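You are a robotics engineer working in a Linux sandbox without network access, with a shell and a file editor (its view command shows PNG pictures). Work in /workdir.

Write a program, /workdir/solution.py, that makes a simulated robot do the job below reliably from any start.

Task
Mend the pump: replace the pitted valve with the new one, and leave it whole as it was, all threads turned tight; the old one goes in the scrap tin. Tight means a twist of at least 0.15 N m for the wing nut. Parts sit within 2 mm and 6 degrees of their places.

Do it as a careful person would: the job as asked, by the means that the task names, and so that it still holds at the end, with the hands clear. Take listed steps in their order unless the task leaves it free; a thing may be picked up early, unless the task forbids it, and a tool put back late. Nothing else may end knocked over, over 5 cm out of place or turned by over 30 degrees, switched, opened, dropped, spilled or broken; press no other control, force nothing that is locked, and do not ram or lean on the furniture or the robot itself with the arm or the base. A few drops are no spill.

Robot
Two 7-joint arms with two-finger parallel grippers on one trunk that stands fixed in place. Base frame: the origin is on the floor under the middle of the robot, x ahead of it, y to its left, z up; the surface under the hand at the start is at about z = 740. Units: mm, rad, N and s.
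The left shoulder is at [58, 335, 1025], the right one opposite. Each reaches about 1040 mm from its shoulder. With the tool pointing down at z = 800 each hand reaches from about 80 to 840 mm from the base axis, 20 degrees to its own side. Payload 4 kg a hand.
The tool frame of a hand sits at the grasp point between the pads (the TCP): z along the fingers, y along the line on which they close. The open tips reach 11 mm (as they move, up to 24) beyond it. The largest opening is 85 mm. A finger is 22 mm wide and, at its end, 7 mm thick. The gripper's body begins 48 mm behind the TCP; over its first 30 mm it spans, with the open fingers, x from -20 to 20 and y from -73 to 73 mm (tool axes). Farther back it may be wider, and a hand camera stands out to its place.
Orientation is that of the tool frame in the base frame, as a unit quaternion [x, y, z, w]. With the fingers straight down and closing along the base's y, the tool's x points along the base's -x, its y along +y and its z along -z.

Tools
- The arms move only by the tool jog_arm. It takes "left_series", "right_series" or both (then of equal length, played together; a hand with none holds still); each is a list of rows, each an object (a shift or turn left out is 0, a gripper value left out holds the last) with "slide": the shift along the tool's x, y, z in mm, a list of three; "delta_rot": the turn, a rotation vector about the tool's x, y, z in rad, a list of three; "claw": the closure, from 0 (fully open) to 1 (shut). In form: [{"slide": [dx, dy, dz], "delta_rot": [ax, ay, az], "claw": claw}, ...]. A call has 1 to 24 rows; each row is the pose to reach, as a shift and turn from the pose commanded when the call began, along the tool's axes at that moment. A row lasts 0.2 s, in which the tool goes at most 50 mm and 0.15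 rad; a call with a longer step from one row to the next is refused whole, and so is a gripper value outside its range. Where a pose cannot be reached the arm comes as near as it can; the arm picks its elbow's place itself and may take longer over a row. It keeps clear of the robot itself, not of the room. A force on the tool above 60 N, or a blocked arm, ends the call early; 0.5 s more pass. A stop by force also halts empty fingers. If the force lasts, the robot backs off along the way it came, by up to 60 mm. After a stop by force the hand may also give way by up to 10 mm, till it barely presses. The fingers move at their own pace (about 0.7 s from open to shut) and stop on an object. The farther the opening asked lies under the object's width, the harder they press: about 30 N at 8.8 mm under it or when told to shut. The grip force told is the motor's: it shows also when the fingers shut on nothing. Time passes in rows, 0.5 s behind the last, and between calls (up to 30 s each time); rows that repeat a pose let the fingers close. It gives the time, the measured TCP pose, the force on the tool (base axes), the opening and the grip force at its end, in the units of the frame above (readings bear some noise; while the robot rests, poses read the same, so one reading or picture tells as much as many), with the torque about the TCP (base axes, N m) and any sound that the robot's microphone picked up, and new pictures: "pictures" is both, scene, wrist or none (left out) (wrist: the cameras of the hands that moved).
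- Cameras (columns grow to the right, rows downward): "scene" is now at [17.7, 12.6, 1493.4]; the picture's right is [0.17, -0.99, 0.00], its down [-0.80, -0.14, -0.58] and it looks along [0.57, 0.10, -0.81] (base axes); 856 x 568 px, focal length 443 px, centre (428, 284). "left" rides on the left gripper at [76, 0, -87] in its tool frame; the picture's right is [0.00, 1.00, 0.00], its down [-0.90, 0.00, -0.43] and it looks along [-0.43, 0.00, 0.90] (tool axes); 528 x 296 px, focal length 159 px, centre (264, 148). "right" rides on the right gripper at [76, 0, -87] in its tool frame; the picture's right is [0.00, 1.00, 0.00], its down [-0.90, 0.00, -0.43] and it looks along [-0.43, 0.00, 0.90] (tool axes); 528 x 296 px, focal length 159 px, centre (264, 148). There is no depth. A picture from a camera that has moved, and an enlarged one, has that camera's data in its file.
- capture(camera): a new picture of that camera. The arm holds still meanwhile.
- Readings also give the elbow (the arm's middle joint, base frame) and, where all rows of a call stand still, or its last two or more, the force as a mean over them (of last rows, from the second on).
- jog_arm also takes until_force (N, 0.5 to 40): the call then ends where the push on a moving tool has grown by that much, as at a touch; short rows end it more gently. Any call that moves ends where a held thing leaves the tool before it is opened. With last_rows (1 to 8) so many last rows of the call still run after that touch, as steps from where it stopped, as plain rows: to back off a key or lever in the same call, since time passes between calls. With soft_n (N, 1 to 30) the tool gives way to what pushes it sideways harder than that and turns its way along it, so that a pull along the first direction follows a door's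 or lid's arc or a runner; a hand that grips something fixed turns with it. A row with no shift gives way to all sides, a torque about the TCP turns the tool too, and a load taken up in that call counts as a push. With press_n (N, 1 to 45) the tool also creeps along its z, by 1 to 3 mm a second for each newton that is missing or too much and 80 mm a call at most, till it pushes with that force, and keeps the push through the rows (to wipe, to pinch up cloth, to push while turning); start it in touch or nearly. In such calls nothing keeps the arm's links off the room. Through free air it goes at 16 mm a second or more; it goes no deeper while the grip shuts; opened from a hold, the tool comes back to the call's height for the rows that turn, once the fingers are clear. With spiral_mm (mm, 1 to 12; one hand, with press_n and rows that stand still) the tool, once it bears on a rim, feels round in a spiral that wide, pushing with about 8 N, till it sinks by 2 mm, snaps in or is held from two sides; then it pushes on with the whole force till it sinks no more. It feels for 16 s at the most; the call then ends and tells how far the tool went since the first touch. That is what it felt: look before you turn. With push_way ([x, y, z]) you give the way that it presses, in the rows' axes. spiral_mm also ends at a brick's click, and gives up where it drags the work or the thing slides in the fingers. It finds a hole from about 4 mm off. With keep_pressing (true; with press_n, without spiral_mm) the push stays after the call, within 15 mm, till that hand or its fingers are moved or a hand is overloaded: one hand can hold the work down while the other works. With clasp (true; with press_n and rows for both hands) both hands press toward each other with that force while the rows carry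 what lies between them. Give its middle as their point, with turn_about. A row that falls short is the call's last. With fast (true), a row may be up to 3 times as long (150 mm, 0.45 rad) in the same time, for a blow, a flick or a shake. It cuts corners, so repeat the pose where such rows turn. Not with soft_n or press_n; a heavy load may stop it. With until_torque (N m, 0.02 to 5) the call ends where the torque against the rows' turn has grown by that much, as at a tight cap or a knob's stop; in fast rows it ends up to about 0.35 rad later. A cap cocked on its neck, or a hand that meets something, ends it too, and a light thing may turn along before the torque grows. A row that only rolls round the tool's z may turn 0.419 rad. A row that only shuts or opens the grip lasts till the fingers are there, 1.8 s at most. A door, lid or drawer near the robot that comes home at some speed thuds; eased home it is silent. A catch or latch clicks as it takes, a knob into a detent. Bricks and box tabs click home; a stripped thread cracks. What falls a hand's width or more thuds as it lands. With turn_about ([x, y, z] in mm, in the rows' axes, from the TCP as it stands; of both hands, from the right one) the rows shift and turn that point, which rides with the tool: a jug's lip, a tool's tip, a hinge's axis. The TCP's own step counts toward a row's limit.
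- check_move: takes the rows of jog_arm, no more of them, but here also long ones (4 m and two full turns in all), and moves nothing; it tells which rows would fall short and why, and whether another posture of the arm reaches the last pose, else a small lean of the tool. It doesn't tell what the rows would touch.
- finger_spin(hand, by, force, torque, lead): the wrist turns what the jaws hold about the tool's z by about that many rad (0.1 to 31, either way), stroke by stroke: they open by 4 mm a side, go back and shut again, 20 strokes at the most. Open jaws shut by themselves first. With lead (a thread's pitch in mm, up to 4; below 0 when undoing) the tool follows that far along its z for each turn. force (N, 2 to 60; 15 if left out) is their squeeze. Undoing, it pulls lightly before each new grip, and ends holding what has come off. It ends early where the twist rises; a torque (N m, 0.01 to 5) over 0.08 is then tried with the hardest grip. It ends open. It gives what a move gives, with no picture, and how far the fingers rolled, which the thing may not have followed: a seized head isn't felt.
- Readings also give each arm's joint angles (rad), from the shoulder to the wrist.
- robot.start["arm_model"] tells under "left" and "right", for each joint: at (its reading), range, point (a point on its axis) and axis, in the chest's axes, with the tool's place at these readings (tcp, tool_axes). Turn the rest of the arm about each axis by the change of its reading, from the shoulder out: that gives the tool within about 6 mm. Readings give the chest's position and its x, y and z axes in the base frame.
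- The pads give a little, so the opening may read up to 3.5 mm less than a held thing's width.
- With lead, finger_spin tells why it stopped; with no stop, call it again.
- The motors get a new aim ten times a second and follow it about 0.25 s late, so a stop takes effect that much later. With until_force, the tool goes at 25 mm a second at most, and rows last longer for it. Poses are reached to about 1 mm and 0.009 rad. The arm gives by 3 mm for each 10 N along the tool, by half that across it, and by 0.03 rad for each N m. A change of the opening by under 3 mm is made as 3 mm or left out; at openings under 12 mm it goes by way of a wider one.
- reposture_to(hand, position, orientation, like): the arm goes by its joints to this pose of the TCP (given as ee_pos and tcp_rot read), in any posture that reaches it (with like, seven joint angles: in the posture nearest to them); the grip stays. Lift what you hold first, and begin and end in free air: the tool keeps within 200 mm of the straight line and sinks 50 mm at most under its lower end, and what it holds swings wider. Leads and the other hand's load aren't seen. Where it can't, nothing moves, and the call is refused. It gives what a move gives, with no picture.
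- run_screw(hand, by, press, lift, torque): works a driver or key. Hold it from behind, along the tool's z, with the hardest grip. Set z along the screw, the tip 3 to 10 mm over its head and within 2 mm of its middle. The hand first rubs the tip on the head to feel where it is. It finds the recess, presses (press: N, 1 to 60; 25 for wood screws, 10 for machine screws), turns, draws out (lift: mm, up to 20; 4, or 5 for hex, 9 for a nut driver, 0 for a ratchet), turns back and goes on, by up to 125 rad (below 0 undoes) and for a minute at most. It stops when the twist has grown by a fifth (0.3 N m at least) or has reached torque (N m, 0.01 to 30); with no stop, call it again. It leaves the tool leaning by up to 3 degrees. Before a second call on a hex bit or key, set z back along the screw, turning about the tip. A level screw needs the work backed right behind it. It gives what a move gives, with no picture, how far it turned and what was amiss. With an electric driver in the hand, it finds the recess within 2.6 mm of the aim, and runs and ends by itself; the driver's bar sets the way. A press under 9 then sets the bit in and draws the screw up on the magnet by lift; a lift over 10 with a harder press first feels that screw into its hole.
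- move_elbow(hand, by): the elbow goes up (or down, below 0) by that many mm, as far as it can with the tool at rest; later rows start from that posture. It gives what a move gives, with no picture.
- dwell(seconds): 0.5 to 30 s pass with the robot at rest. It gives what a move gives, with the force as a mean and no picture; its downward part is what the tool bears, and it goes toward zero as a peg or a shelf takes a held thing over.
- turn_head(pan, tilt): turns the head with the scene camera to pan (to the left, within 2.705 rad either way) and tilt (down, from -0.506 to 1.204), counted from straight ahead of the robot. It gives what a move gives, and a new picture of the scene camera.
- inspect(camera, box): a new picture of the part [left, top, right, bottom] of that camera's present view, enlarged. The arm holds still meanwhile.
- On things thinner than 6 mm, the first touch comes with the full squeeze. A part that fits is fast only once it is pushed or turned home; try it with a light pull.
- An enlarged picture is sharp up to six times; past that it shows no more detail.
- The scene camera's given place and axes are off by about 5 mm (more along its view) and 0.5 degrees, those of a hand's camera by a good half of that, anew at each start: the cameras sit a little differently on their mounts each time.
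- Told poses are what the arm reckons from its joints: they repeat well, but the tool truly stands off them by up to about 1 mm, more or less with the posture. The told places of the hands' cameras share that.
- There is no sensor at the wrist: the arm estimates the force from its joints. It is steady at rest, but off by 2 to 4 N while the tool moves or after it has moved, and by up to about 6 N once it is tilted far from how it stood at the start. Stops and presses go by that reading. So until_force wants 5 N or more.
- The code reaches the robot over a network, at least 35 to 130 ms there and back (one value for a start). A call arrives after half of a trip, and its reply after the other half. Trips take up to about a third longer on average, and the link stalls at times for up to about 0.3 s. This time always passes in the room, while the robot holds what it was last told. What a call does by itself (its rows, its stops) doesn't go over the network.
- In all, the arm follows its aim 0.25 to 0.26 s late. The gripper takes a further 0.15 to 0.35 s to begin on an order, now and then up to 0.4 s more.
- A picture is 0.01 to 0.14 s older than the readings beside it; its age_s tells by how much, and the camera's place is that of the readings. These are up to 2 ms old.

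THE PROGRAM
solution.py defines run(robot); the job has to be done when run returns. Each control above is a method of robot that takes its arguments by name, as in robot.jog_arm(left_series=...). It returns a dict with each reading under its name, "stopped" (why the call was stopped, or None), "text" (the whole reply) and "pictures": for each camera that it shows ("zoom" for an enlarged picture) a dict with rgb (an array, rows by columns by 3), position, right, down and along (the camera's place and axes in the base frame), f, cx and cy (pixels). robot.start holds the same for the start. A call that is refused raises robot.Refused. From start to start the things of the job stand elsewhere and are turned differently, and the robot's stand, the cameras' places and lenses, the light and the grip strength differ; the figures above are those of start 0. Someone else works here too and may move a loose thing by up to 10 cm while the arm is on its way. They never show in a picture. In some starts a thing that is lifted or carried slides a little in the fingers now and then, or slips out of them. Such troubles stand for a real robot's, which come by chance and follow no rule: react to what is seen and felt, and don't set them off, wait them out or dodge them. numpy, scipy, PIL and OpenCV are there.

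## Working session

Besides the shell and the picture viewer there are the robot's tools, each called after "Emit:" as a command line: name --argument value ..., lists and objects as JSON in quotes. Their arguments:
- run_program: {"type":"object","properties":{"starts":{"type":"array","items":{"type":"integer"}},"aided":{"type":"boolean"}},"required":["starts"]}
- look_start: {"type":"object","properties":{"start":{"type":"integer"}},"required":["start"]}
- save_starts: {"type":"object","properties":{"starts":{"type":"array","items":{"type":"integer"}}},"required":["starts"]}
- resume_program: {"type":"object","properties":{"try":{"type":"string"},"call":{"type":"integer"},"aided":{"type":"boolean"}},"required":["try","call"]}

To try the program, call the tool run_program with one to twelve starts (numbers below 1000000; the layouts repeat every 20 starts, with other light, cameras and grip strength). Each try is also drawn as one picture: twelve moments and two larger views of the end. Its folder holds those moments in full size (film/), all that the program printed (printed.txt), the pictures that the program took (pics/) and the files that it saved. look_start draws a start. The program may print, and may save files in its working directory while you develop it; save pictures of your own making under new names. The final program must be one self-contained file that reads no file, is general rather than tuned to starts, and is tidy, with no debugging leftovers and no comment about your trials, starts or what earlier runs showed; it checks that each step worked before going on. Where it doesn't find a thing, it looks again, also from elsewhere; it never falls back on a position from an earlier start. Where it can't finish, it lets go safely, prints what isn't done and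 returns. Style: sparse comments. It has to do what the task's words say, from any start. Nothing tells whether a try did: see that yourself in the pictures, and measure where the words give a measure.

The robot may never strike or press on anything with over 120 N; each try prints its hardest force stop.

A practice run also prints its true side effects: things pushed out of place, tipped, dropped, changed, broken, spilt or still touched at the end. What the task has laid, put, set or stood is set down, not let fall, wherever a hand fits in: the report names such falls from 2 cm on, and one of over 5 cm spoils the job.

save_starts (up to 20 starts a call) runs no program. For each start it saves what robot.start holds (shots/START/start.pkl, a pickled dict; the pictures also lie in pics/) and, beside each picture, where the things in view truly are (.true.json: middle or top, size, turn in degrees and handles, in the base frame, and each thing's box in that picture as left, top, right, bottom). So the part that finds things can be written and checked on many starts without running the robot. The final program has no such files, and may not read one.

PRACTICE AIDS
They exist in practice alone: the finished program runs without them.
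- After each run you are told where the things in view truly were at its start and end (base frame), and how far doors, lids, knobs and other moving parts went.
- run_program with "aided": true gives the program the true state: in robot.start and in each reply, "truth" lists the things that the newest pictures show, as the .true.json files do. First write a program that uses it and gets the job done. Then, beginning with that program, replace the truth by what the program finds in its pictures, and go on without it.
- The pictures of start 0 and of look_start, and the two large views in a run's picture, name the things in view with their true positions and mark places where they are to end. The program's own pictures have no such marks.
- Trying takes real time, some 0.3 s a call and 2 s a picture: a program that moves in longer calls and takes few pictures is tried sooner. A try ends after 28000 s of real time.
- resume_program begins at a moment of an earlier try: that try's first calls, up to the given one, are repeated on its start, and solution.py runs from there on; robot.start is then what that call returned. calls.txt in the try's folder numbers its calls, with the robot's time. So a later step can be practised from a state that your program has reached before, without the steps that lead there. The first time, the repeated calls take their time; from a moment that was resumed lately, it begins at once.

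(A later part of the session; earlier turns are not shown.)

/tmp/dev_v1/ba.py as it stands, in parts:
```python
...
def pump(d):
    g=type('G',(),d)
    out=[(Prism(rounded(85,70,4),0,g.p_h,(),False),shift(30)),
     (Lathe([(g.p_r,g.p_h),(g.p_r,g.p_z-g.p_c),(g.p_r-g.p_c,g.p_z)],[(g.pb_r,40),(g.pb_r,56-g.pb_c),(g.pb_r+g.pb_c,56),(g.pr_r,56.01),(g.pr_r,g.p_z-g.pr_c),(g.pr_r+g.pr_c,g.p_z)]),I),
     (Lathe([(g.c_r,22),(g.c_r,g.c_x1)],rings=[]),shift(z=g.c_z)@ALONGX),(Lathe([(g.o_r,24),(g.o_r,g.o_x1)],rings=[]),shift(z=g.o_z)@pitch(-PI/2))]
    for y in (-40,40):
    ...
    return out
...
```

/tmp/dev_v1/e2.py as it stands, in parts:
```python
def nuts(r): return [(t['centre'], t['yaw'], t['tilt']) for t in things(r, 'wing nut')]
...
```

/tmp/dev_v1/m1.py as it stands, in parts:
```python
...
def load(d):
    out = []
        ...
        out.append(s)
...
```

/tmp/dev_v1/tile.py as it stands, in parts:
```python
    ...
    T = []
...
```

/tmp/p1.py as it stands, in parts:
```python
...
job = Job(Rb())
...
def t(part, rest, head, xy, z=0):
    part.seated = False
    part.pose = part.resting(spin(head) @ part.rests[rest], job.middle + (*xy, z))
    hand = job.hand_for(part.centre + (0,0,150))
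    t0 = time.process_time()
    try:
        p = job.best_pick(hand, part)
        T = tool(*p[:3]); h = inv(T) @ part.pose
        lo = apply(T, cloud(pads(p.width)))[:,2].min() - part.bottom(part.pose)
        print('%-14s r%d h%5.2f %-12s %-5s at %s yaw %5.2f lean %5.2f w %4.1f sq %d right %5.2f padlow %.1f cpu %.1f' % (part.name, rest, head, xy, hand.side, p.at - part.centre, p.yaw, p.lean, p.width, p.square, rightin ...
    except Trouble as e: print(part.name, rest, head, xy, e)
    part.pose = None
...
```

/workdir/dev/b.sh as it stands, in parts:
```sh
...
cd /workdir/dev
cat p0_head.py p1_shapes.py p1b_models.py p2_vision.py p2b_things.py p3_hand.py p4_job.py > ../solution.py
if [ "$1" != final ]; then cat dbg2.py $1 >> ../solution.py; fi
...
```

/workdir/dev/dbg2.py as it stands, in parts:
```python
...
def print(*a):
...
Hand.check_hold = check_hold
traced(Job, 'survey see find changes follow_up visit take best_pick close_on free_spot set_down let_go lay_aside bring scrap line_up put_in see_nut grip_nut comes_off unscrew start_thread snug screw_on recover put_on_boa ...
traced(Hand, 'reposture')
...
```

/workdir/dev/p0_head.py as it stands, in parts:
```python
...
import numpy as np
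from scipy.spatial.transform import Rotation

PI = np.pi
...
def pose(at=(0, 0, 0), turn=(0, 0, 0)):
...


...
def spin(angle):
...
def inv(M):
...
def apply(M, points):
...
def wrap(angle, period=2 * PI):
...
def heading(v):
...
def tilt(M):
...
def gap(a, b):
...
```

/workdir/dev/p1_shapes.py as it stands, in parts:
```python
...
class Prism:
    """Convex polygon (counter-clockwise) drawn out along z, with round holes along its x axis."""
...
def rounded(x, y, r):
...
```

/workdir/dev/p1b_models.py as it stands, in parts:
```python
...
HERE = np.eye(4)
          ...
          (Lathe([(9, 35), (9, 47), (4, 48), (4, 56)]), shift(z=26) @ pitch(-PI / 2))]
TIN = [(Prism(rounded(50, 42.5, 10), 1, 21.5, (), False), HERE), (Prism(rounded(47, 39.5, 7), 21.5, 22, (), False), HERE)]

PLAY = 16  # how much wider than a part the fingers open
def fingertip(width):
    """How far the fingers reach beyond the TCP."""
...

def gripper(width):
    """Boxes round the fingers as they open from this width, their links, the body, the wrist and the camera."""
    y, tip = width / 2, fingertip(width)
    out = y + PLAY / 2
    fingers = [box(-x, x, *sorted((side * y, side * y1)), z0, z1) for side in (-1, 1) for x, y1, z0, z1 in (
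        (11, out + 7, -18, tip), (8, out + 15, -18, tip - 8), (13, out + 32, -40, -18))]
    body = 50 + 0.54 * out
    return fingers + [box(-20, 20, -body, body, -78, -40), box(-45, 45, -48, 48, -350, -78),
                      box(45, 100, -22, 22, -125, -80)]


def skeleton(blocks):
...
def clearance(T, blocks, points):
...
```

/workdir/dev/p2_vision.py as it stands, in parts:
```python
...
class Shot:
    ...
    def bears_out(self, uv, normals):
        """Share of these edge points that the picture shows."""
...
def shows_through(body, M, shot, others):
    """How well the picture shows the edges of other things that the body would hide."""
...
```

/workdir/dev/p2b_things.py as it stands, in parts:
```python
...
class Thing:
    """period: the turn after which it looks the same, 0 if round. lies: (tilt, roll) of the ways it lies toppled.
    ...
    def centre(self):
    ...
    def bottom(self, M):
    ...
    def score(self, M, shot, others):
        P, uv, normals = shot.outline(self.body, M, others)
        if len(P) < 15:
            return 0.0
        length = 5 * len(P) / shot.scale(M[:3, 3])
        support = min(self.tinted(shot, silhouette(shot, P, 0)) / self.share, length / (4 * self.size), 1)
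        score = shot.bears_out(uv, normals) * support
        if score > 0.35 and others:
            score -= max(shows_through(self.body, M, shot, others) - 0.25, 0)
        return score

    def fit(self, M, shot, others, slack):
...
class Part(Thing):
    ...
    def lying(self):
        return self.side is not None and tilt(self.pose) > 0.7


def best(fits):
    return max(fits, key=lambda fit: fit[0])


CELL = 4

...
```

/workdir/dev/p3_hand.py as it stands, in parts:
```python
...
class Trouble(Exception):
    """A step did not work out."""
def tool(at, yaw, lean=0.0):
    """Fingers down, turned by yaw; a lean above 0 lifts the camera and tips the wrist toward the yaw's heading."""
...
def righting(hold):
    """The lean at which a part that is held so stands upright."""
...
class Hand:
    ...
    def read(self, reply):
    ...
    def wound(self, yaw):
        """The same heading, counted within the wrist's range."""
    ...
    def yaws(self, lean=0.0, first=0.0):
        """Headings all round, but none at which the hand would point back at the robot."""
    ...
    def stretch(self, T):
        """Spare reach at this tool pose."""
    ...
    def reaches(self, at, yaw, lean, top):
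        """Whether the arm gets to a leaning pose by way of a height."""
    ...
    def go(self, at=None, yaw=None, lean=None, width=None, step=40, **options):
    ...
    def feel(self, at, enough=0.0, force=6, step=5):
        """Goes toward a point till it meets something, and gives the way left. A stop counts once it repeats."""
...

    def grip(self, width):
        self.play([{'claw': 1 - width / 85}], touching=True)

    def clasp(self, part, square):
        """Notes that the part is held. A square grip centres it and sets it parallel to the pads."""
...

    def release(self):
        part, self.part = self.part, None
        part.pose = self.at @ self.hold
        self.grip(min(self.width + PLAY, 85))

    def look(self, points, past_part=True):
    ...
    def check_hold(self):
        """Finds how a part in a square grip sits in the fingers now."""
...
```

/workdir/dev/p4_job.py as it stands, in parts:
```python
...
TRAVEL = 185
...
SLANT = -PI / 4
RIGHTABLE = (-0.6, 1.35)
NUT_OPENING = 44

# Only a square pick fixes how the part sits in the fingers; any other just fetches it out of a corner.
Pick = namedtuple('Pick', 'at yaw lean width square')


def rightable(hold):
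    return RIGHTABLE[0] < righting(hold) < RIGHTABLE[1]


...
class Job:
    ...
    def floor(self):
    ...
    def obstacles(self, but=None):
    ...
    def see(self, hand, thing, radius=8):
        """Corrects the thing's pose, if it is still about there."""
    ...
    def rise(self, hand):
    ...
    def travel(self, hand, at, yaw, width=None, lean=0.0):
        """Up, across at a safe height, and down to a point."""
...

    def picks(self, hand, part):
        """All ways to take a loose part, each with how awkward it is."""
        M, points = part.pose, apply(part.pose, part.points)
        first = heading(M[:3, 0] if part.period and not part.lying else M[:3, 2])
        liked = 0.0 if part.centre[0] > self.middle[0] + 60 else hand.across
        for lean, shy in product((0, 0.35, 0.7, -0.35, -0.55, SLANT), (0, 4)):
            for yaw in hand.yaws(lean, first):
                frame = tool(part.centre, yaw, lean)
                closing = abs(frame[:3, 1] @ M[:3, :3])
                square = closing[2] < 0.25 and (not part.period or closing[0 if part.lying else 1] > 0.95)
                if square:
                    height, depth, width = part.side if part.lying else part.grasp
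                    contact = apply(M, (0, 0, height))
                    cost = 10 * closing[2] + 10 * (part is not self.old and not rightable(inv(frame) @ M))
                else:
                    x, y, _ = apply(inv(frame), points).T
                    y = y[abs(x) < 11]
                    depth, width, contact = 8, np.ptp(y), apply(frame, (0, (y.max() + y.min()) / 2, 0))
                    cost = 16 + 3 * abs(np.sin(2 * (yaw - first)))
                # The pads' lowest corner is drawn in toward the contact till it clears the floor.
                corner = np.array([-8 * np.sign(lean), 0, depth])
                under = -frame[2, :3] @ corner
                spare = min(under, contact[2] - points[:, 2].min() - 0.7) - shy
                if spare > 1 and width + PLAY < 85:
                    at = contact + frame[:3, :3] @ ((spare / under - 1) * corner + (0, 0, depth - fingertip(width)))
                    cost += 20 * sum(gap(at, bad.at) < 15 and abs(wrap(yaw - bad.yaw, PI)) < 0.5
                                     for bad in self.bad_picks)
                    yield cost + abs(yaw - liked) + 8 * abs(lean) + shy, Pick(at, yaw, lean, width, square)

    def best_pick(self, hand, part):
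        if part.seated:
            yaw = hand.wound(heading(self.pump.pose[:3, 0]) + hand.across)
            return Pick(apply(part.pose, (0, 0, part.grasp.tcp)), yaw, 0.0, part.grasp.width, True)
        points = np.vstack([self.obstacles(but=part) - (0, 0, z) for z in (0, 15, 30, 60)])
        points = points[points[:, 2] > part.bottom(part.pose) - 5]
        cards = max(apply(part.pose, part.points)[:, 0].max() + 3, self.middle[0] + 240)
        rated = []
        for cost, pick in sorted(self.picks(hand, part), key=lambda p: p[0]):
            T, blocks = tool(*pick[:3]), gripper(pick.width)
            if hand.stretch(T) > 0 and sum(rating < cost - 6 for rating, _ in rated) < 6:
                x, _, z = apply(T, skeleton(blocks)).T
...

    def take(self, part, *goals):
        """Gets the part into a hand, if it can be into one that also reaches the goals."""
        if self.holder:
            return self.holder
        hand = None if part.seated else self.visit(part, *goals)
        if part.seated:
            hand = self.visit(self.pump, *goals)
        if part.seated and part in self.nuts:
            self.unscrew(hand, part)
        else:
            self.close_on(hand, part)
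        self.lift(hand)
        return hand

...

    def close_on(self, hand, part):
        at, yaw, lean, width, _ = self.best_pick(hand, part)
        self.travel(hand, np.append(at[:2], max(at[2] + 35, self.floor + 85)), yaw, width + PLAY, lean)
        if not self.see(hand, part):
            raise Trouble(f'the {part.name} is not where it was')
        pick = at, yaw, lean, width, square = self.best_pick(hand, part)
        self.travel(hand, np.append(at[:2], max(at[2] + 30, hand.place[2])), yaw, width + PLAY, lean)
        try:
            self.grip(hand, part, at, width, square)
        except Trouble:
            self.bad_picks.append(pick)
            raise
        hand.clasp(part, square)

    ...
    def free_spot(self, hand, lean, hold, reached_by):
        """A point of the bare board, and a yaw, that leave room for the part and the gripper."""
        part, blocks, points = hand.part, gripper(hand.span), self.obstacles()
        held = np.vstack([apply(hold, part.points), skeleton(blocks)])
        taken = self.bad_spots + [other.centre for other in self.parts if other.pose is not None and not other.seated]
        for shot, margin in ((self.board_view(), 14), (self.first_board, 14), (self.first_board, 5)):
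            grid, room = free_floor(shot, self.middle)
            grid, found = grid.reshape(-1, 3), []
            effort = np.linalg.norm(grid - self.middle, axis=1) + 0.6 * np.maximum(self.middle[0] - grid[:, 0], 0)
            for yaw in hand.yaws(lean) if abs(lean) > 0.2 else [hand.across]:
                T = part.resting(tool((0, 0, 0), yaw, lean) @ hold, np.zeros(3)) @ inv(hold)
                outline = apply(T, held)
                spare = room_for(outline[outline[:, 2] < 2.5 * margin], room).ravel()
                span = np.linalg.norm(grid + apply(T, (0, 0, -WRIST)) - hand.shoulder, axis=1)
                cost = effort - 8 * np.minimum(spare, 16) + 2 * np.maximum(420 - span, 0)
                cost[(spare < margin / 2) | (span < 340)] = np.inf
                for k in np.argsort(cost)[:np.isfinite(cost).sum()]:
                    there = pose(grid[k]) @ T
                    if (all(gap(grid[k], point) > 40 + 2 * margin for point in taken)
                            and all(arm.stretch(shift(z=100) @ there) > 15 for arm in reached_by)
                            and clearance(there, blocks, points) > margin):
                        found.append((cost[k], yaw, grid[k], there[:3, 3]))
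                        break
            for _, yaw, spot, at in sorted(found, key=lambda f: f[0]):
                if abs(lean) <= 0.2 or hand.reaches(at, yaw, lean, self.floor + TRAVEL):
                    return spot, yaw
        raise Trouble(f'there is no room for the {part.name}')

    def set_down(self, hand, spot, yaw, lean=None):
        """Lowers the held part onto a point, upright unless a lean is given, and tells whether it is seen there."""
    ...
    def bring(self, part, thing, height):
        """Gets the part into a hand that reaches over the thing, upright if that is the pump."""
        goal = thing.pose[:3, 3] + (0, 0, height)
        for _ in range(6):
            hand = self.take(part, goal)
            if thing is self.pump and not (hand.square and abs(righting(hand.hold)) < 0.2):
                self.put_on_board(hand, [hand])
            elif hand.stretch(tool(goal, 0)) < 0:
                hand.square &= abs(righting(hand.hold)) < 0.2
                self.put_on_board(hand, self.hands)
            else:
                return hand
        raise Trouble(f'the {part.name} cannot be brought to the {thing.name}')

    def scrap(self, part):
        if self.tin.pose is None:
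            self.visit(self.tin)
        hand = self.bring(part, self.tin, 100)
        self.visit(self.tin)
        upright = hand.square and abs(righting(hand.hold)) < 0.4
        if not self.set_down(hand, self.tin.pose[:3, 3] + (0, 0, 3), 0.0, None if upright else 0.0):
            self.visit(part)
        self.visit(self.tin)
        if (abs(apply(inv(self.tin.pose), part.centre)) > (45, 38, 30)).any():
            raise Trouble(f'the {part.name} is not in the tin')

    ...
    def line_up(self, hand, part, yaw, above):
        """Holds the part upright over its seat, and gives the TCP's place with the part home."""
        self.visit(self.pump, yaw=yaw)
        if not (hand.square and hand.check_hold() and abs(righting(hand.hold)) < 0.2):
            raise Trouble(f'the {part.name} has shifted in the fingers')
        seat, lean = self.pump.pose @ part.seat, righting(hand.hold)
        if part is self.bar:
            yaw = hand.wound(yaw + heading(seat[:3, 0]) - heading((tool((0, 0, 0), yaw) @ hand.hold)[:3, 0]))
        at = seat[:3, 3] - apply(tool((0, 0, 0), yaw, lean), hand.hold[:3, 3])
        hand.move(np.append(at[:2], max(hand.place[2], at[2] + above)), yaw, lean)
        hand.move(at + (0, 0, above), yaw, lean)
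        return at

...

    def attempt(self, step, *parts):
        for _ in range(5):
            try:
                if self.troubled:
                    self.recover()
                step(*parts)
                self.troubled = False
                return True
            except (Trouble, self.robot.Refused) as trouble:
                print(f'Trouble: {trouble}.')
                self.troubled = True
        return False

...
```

View /workdir/pics/t.png

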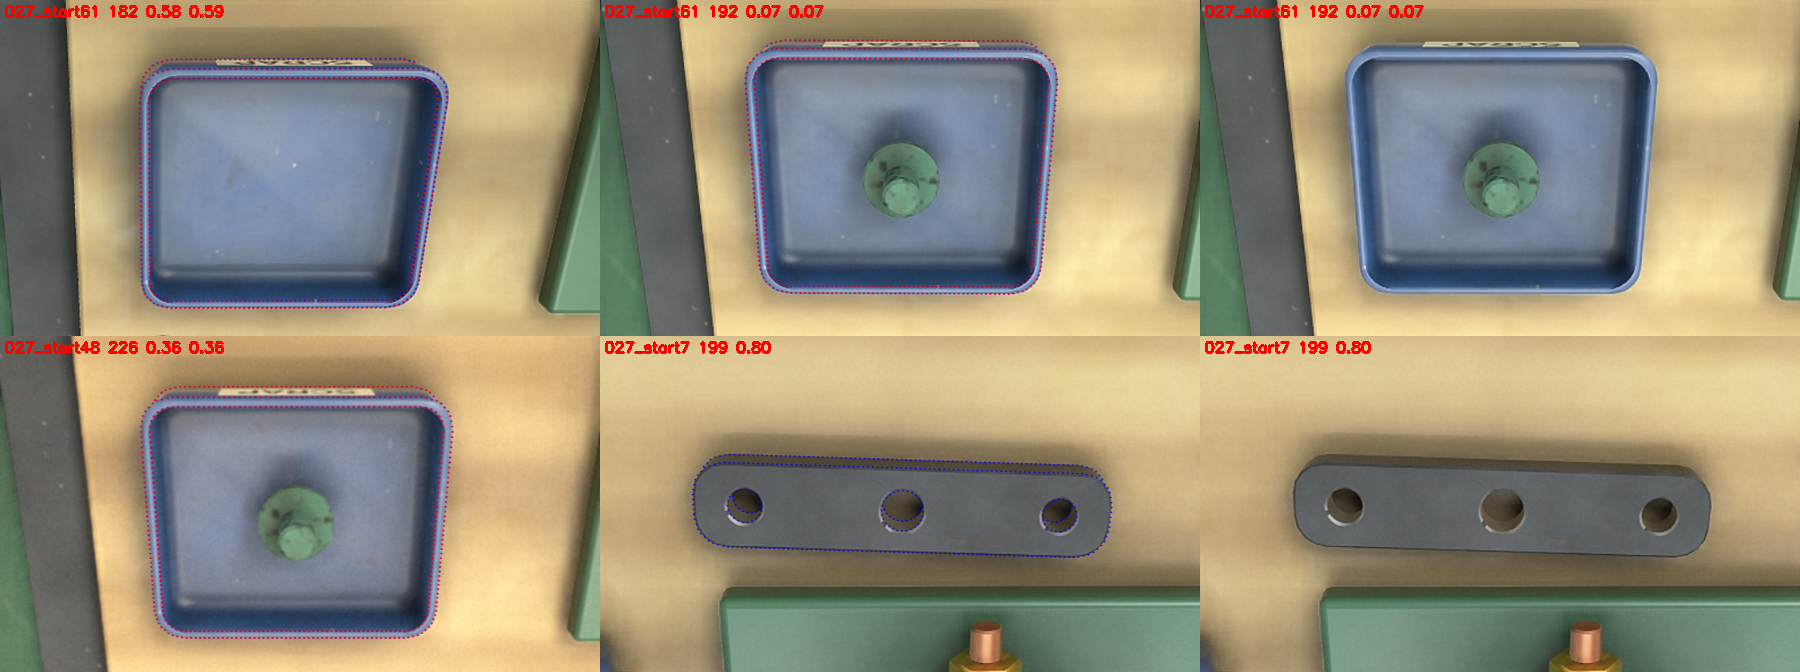

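```bash
cd /workdir && cat > /tmp/p6.py <<'EOF'
exec(open('/workdir/dev/m1.py').read())
S = []
for d in sorted(glob.glob('/workdir/runs/02[57]_*')):
    T = [s for s in load(d) if s['tag'] != 'scene' and s['fits'] and s['fits'][0][0] == 'scrap tin'][:2]
    S += [(s['make'](), s['fits'][0][2]) for s in T]
S = S[::2] + S[1::4]
def model(p):
    o, zo, i, zi, b, zb, r = p
    return [(Prism(rounded(50 - b, 42.5 - b, r - b), zb, zo - 1, (), False), HERE), (Prism(rounded(50 - o, 42.5 - o, r - o), zo - 1, zo, (), False), HERE),
            (Prism(rounded(50 - i, 42.5 - i, r - i), zo, zo + zi, (), False), HERE)]
def f(body):
    t = Thing('t', body, blue, PI, share=0.5, rise=0)
    return np.array([t.fit(M, sh, [], (4,4,0,0,0,.1))[0] for sh, M in S])
a = f(TIN); print(len(S), a.min(), a.mean())
p = np.array([0, 21, 3, 0.5, 2, 1.5, 10.]); cur = f(model(p)).mean()
for step in (1, 0.5):
    for k in (4, 5, 0, 2, 1, 6, 4, 2):
        for sg in (1, -1):
            while True:
                q = p.copy(); q[k] += sg * step; v = f(model(q)).mean()
                if v > cur + 0.002: p, cur = q, v
                else: break
    a = f(model(p)); print(p, a.min(), a.mean())
EOF
time python3 /tmp/p6.py
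```

```text
22 0.5054874944113132 0.6536748808833764
[ 1.  21.   3.   0.5  2.   1.5  9. ] 0.6141921525351435 0.6549174060299434
[ 1.  20.   3.   0.5  2.   1.5  9. ] 0.607185748572481 0.6609258391413324
real	0m34.864s
user	0m34.197s
sys	0m0.860s
```

```bash
cd /workdir/dev && python3 - <<'EOF'
def sub(f, *pairs):
    s = open(f).read()
    for a, b in pairs:
        assert s.count(a) == 1, (f, a, s.count(a))
        s = s.replace(a, b)
    open(f, 'w').write(s)

sub('p1b_models.py',
 ("TIN = [(Prism(rounded(50, 42.5, 10), 1, 21.5, (), False), HERE), (Prism(rounded(47, 39.5, 7), 21.5, 22, (), False), HERE)]",
  "TIN = [(Prism(rounded(49 - d, 41.5 - d, 8 - d), z0, z1, (), False), HERE)\n       for d, z0, z1 in ((1, 1.5, 20), (0, 20, 21), (2, 21, 21.5))]"),
 ('''def gripper(width):
    """Boxes round the fingers as they open from this width, their links, the body, the wrist and the camera."""
    y, tip = width / 2, fingertip(width)
    out = y + PLAY / 2
''', '''def gripper(width, opening):
    """Boxes round the fingers between two openings, their links, the body, the wrist and the camera."""
    y, out, tip = width / 2, opening / 2, fingertip(width)
'''))
sub('p2b_things.py',
 ('''        score = shot.bears_out(uv, normals) * support
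        if score > 0.35 and others:
            score -= max(shows_through(self.body, M, shot, others) - 0.25, 0)
        return score
''', '''        return shot.bears_out(uv, normals) * support
'''),
 ('''        return self.side is not None and tilt(self.pose) > 0.7
''', '''        return self.side is not None and tilt(self.pose) > 0.7

    def score(self, M, shot, others):
        score = super().score(M, shot, others)
        if score > 0.35 and others:
            score -= max(shows_through(self.body, M, shot, others) - 0.25, 0)
        return score
'''))
sub('p3_hand.py',
 ('''        self.grip(min(self.width + PLAY, 85))
''', '''        self.grip(min(self.width + play, 85))
'''), ("    def release(self):", "    def release(self, play=PLAY):"))
s = open('p3_hand.py').read().replace("    def release(self, play=PLAY):", "    def release(self):").replace("self.width + play", "self.width + PLAY"); open('p3_hand.py', 'w').write(s)

s = open('p4_job.py').read()
i, j = s.index('    def picks(self'), s.index('    def take(self')
s = s[:i] + '''    def picks(self, hand, part):
        """All ways to take a loose part, each with how awkward it is."""
        M, points = part.pose, apply(part.pose, part.points)
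        first = heading(M[:3, 0] if part.period and not part.lying else M[:3, 2])
        liked = 0.0 if part.centre[0] > self.middle[0] + 60 else hand.across
        for lean, (play, shy) in product(LEANS, ((PLAY, 0), (6, 0), (6, 4))):
            for yaw in hand.yaws(lean, first):
                frame = tool(part.centre, yaw, lean)
                closing, hold = abs(frame[:3, 1] @ M[:3, :3]), inv(frame) @ M
                square = closing[2] < 0.25 and (not part.period or closing[0 if part.lying else 1] > 0.95)
                if square:
                    height, depth, width = part.side if part.lying else part.grasp
                    contact = apply(M, (0, 0, height))
                    steps = 0 if part is self.old else (not upright(hold)) + (not rightable(hold))
                    cost = 10 * closing[2] + 10 * steps
                else:
                    x, y, _ = apply(inv(frame), points).T
                    y = y[abs(x) < 11]
                    depth, width, contact = 8, np.ptp(y), apply(frame, (0, (y.max() + y.min()) / 2, 0))
                    cost = 28 + 3 * abs(np.sin(2 * (yaw - first)))
                # The pads' lowest corner is drawn in toward the contact till it clears the floor.
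                corner = np.array([-8 * np.sign(lean), 0, depth])
                under = -frame[2, :3] @ corner
                spare = min(under, contact[2] - points[:, 2].min() - 0.7) - shy
                if spare > 1 and width + play < 85:
                    at = contact + frame[:3, :3] @ ((spare / under - 1) * corner + (0, 0, depth - fingertip(width)))
                    cost += abs(yaw - liked) + 8 * abs(lean) + shy + 0.6 * (PLAY - play)
                    yield cost, Pick(at, yaw, lean, width, width + play, square)

    def surroundings(self, part):
        """Points of all that stands round a part, and how far back the foot of the cards may be."""
        points = np.vstack([self.obstacles(but=part) - (0, 0, z) for z in (0, 15, 30, 60)])
        cards = max(apply(part.pose, part.points)[:, 0].max() + 3, self.middle[0] + 240)
        return points[points[:, 2] > part.bottom(part.pose) + 1], cards

    def choose(self, hand, part, picks):
        """The easiest pick that has room and is in reach, if any. Those like a failed one come last."""
        (points, cards), rated = self.surroundings(part), []
        for cost, pick in sorted(picks, key=lambda p: p[0]):
            T, blocks = tool(*pick[:3]), gripper(pick.width, pick.opening)
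            if hand.stretch(T) > 0 and sum(rating < cost - 6 for rating, _ in rated) < 6:
                x, _, z = apply(T, skeleton(blocks)).T
                room = min(clearance(T, blocks, points), (cards + 0.3 * (z - z.min()) - x).min(), 12)
                failed = sum(gap(pick.at, bad.at) < 15 and abs(wrap(pick.yaw - bad.yaw, PI)) < 0.5
                             for bad in self.bad_picks)
                if room > 0.8 and failed < 2:
                    rated.append((cost - room / 2 + 6 * (room < 2.5) + 12 * failed, pick))
        return next((pick for _, pick in sorted(rated, key=lambda r: r[0])
                     if not pick.lean or hand.reaches(*pick[:3], self.floor + TRAVEL)), None)

    def best_pick(self, hand, part):
        if part.seated:
            yaw, width = hand.wound(heading(self.pump.pose[:3, 0]) + hand.across), part.grasp.width
            return Pick(apply(part.pose, (0, 0, part.grasp.tcp)), yaw, 0.0, width, width + PLAY, True)
        pick = self.choose(hand, part, self.picks(hand, part))
        if not pick:
            self.rake(hand, part)
            raise Trouble(f'the {part.name} had to be dragged into the open')
        return pick

    def rake(self, hand, part):
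        """Drags a part that the fingers cannot get round away from its surroundings, under their shut tips."""
        points = apply(part.pose, part.points)
        top = np.append(part.centre[:2], points[:, 2].max())
        pick = self.choose(hand, part, [
            (8 * abs(lean) + abs(yaw) / 2, Pick(apply(tool(top, yaw, lean), (0, 0, -fingertip(0))), yaw, lean, 0, 0, False))
            for lean in LEANS for yaw in hand.yaws(lean)])
        if not pick:
            raise Trouble(f'the fingers cannot get at the {part.name}')
        around_it, cards = self.surroundings(part)
        tree = KDTree(around_it[:, :2])

        def room(way):
            shifted = [points + k * way for k in (0.2, 0.5, 1)]
            return sum(min(tree.query(P[:, :2])[0].min(), cards - P[:, 0].max(), 30) for P in shifted)

        way = max((apply(spin(a), (25, 0, 0)) for a in np.arange(16) * PI / 8), key=room)
        self.approach(hand, pick)
        hand.feel(pick.at - (0, 0, 20))
        hand.go(hand.place + way, step=4, touching=True, press_n=8)
        hand.aim = hand.at
        self.rise(hand)

''' + s[j:]
i, j = s.index('    def close_on(self'), s.index('    def grip(self')
s = s[:i] + '''    def approach(self, hand, pick):
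        height = max(pick.at[2] + 35, self.floor + 85)
        self.travel(hand, np.append(pick.at[:2], height), pick.yaw, pick.opening, pick.lean)

    def close_on(self, hand, part):
        self.approach(hand, self.best_pick(hand, part))
        if not self.see(hand, part):
            raise Trouble(f'the {part.name} is not where it was')
        pick = self.best_pick(hand, part)
        self.approach(hand, pick)
        try:
            self.grip(hand, part, pick.at, pick.width, pick.square)
        except Trouble:
            self.bad_picks.append(pick)
            raise
        hand.clasp(part, pick.square)

''' + s[j:]
open('p4_job.py', 'w').write(s)
sub('p4_job.py',
 ("RIGHTABLE = (-0.6, 1.35)\n", "LEANS = (0, 0.35, 0.7, -0.35, -0.55, SLANT)\n"),
 ("'at yaw lean width square'", "'at yaw lean width opening square'"),
 ('''def rightable(hold):
    return RIGHTABLE[0] < righting(hold) < RIGHTABLE[1]
''', '''def upright(hold):
    return abs(righting(hold)) < 0.2


def rightable(hold):
    return -0.6 < righting(hold) < 1.35
'''),
 ("hand.part, gripper(hand.span), self.obstacles()", "hand.part, gripper(hand.span, hand.span + PLAY), self.obstacles()"),
 ('''                    there = pose(grid[k]) @ T
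''', '''                    there, later = pose(grid[k]) @ T, tool(grid[k] + (0, 0, part.grasp.tcp), yaw)
'''),
 ("and clearance(there, blocks, points) > margin):", "and all(clearance(M, blocks, points) > margin for M in (there, later))):"),
 ("not (hand.square and abs(righting(hand.hold)) < 0.2):\n                self.put", "not (hand.square and upright(hand.hold)):\n                self.put"),
 ("hand.square &= abs(righting(hand.hold)) < 0.2", "hand.square &= upright(hand.hold)"),
 ("hand.check_hold() and abs(righting(hand.hold)) < 0.2)", "hand.check_hold() and upright(hand.hold))"),
 ('''        upright = hand.square and abs(righting(hand.hold)) < 0.4
        if not self.set_down(hand, self.tin.pose[:3, 3] + (0, 0, 3), 0.0, None if upright else 0.0):
''', '''        if not self.set_down(hand, self.tin.pose[:3, 3] + (0, 0, 3), 0.0, 0.0):
'''),
 ('''    def attempt(self, step, *parts):
        for _ in range(5):''', '''    def attempt(self, step, *parts):
        for _ in range(8):'''))
sub('p0_head.py', ("from scipy.spatial.transform", "from scipy.spatial import KDTree\nfrom scipy.spatial.transform"))
sub('dbg2.py', ("best_pick close_on", "best_pick rake close_on"))
EOF
./b.sh; cd ..; sed -i 's/p.width, p.square/p.opening - p.width, p.square/' /tmp/p1.py; python3 - <<'EOF'
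src = open('/tmp/p1.py').read().split('for part in (job.nuts[0]')[0]
exec(src)
def rk(hand, part): print('   RAKE')
job.rake = rk
for xy in ((-78,-22), (-72,-22), (-68, 0)): t(job.bar, 0, 1.57, xy)
for h in (0, 1.57): t(job.nuts[0], 0, h, (0, 108)); t(job.nuts[0], 0, h, (48, 112)); t(job.nuts[0], 1, h, (-90, 30)); t(job.vessel, 1, h, (-90, 30)); t(job.new, 1, h + PI, (100, 160)); t(job.vessel, 0, h, (-38, -32), 10); t(job.nuts[0], 0, h, (-24, -34), 10); t(job.nuts[0], 0, h, (-50, 48), 10)
EOF
```

```text
1650 ../solution.py
   RAKE
clamp bar 0 1.57 (-78, -22) the clamp bar had to be dragged into the open
   RAKE
clamp bar 0 1.57 (-72, -22) the clamp bar had to be dragged into the open
clamp bar      r0 h 1.57 (-68, 0)     left  at [-3.18 -5.14 13.95] yaw  0.78 lean -0.79 w 16.0 sq 0 right -0.79 padlow 0.7 cpu 0.5
left wing nut  r0 h 0.00 (0, 108)     left  at [ 0.    0.   16.51] yaw  0.00 lean  0.00 w  6.0 sq 1 right -0.00 padlow 2.7 cpu 0.1
left wing nut  r0 h 0.00 (48, 112)    left  at [ 0.    0.   16.51] yaw  0.00 lean  0.00 w 16.0 sq 1 right -0.00 padlow 2.7 cpu 0.1
left wing nut  r1 h 0.00 (-90, 30)    left  at [ 6.17  0.   16.63] yaw  0.00 lean  0.00 w 16.0 sq 1 right -2.08 padlow 0.7 cpu 0.1
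air vessel     r1 h 0.00 (-90, 30)    left  at [-5.48  0.   13.28] yaw  0.00 lean  0.00 w 16.0 sq 1 right -1.66 padlow 8.9 cpu 0.1
new valve      r1 h 3.14 (100, 160)   left  at [-9.23  0.   12.46] yaw -0.00 lean -0.79 w 16.0 sq 1 right  1.15 padlow 2.1 cpu 0.1
air vessel     r0 h 0.00 (-38, -32)   left  at [-6.22 -6.22  9.21] yaw  3.93 lean  0.70 w  6.0 sq 1 right  0.70 padlow 14.2 cpu 0.8
   RAKE
left wing nut 0 0 (-24, -34) the left wing nut had to be dragged into the open
left wing nut  r0 h 0.00 (-50, 48)    left  at [ 0.    0.   16.51] yaw  0.00 lean  0.00 w 16.0 sq 1 right -0.00 padlow 2.7 cpu 0.1
left wing nut  r0 h 1.57 (0, 108)     left  at [ 0.    0.   16.51] yaw  4.71 lean  0.00 w 16.0 sq 1 right -0.00 padlow 2.7 cpu 0.1
left wing nut  r0 h 1.57 (48, 112)    left  at [ 0.    0.   16.51] yaw  1.57 lean  0.00 w 16.0 sq 1 right -0.00 padlow 2.7 cpu 0.1
left wing nut  r1 h 1.57 (-90, 30)    left  at [-0.   -3.47 17.65] yaw -0.00 lean  0.00 w 16.0 sq 0 right  3.14 padlow 0.7 cpu 0.2
air vessel     r1 h 1.57 (-90, 30)    left  at [-0.   -1.09 12.51] yaw  4.71 lean -0.35 w  6.0 sq 1 right  1.31 padlow 7.4 cpu 0.1
new valve      r1 h 4.71 (100, 160)   left  at [ 0.    2.33 17.25] yaw  1.57 lean  0.00 w 16.0 sq 1 right  1.94 padlow 5.7 cpu 0.1
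air vessel     r0 h 1.57 (-38, -32)   left  at [-6.22 -6.22  9.21] yaw  3.93 lean  0.70 w  6.0 sq 1 right  0.70 padlow 14.2 cpu 0.7
   RAKE
left wing nut 0 1.57 (-24, -34) the left wing nut had to be dragged into the open
left wing nut  r0 h 1.57 (-50, 48)    left  at [ 0.01 11.83 14.08] yaw  1.57 lean  0.70 w 16.0 sq 1 right  0.70 padlow 1.0 cpu 0.2
```

```bash
cd /workdir; ls; ls dev; wc -l dev/p*.py; cat dev/b.sh
```

```text
dev
old
pics
runs
shots
solution.py
start0
D.json
b.sh
ba.py
dbg.py
dbg2.py
e1.py
e2.py
e3.py
e4.py
e5.py
e6.py
e7.py
e8.py
e9.py
lib0.py
m0.py
m1.py
p0_head.py
p1_shapes.py
p1b_models.py
p2_vision.py
p2b_things.py
p3_hand.py
p4_job.py
tile.py
v.py
w.py
x1.py
x2.py
x3.py
x4.py
x5.py
   66 dev/p0_head.py
  106 dev/p1_shapes.py
   72 dev/p1b_models.py
  159 dev/p2_vision.py
  196 dev/p2b_things.py
  249 dev/p3_hand.py
  690 dev/p4_job.py
 1538 total
#!/bin/bash
cd /workdir/dev
cat p0_head.py p1_shapes.py p1b_models.py p2_vision.py p2b_things.py p3_hand.py p4_job.py > ../solution.py
if [ "$1" != final ]; then cat dbg2.py $1 >> ../solution.py; fi
python3 -m pyflakes ../solution.py 2>/dev/null; python3 -c "import ast;ast.parse(open('/workdir/solution.py').read())"; wc -l ../solution.py
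```

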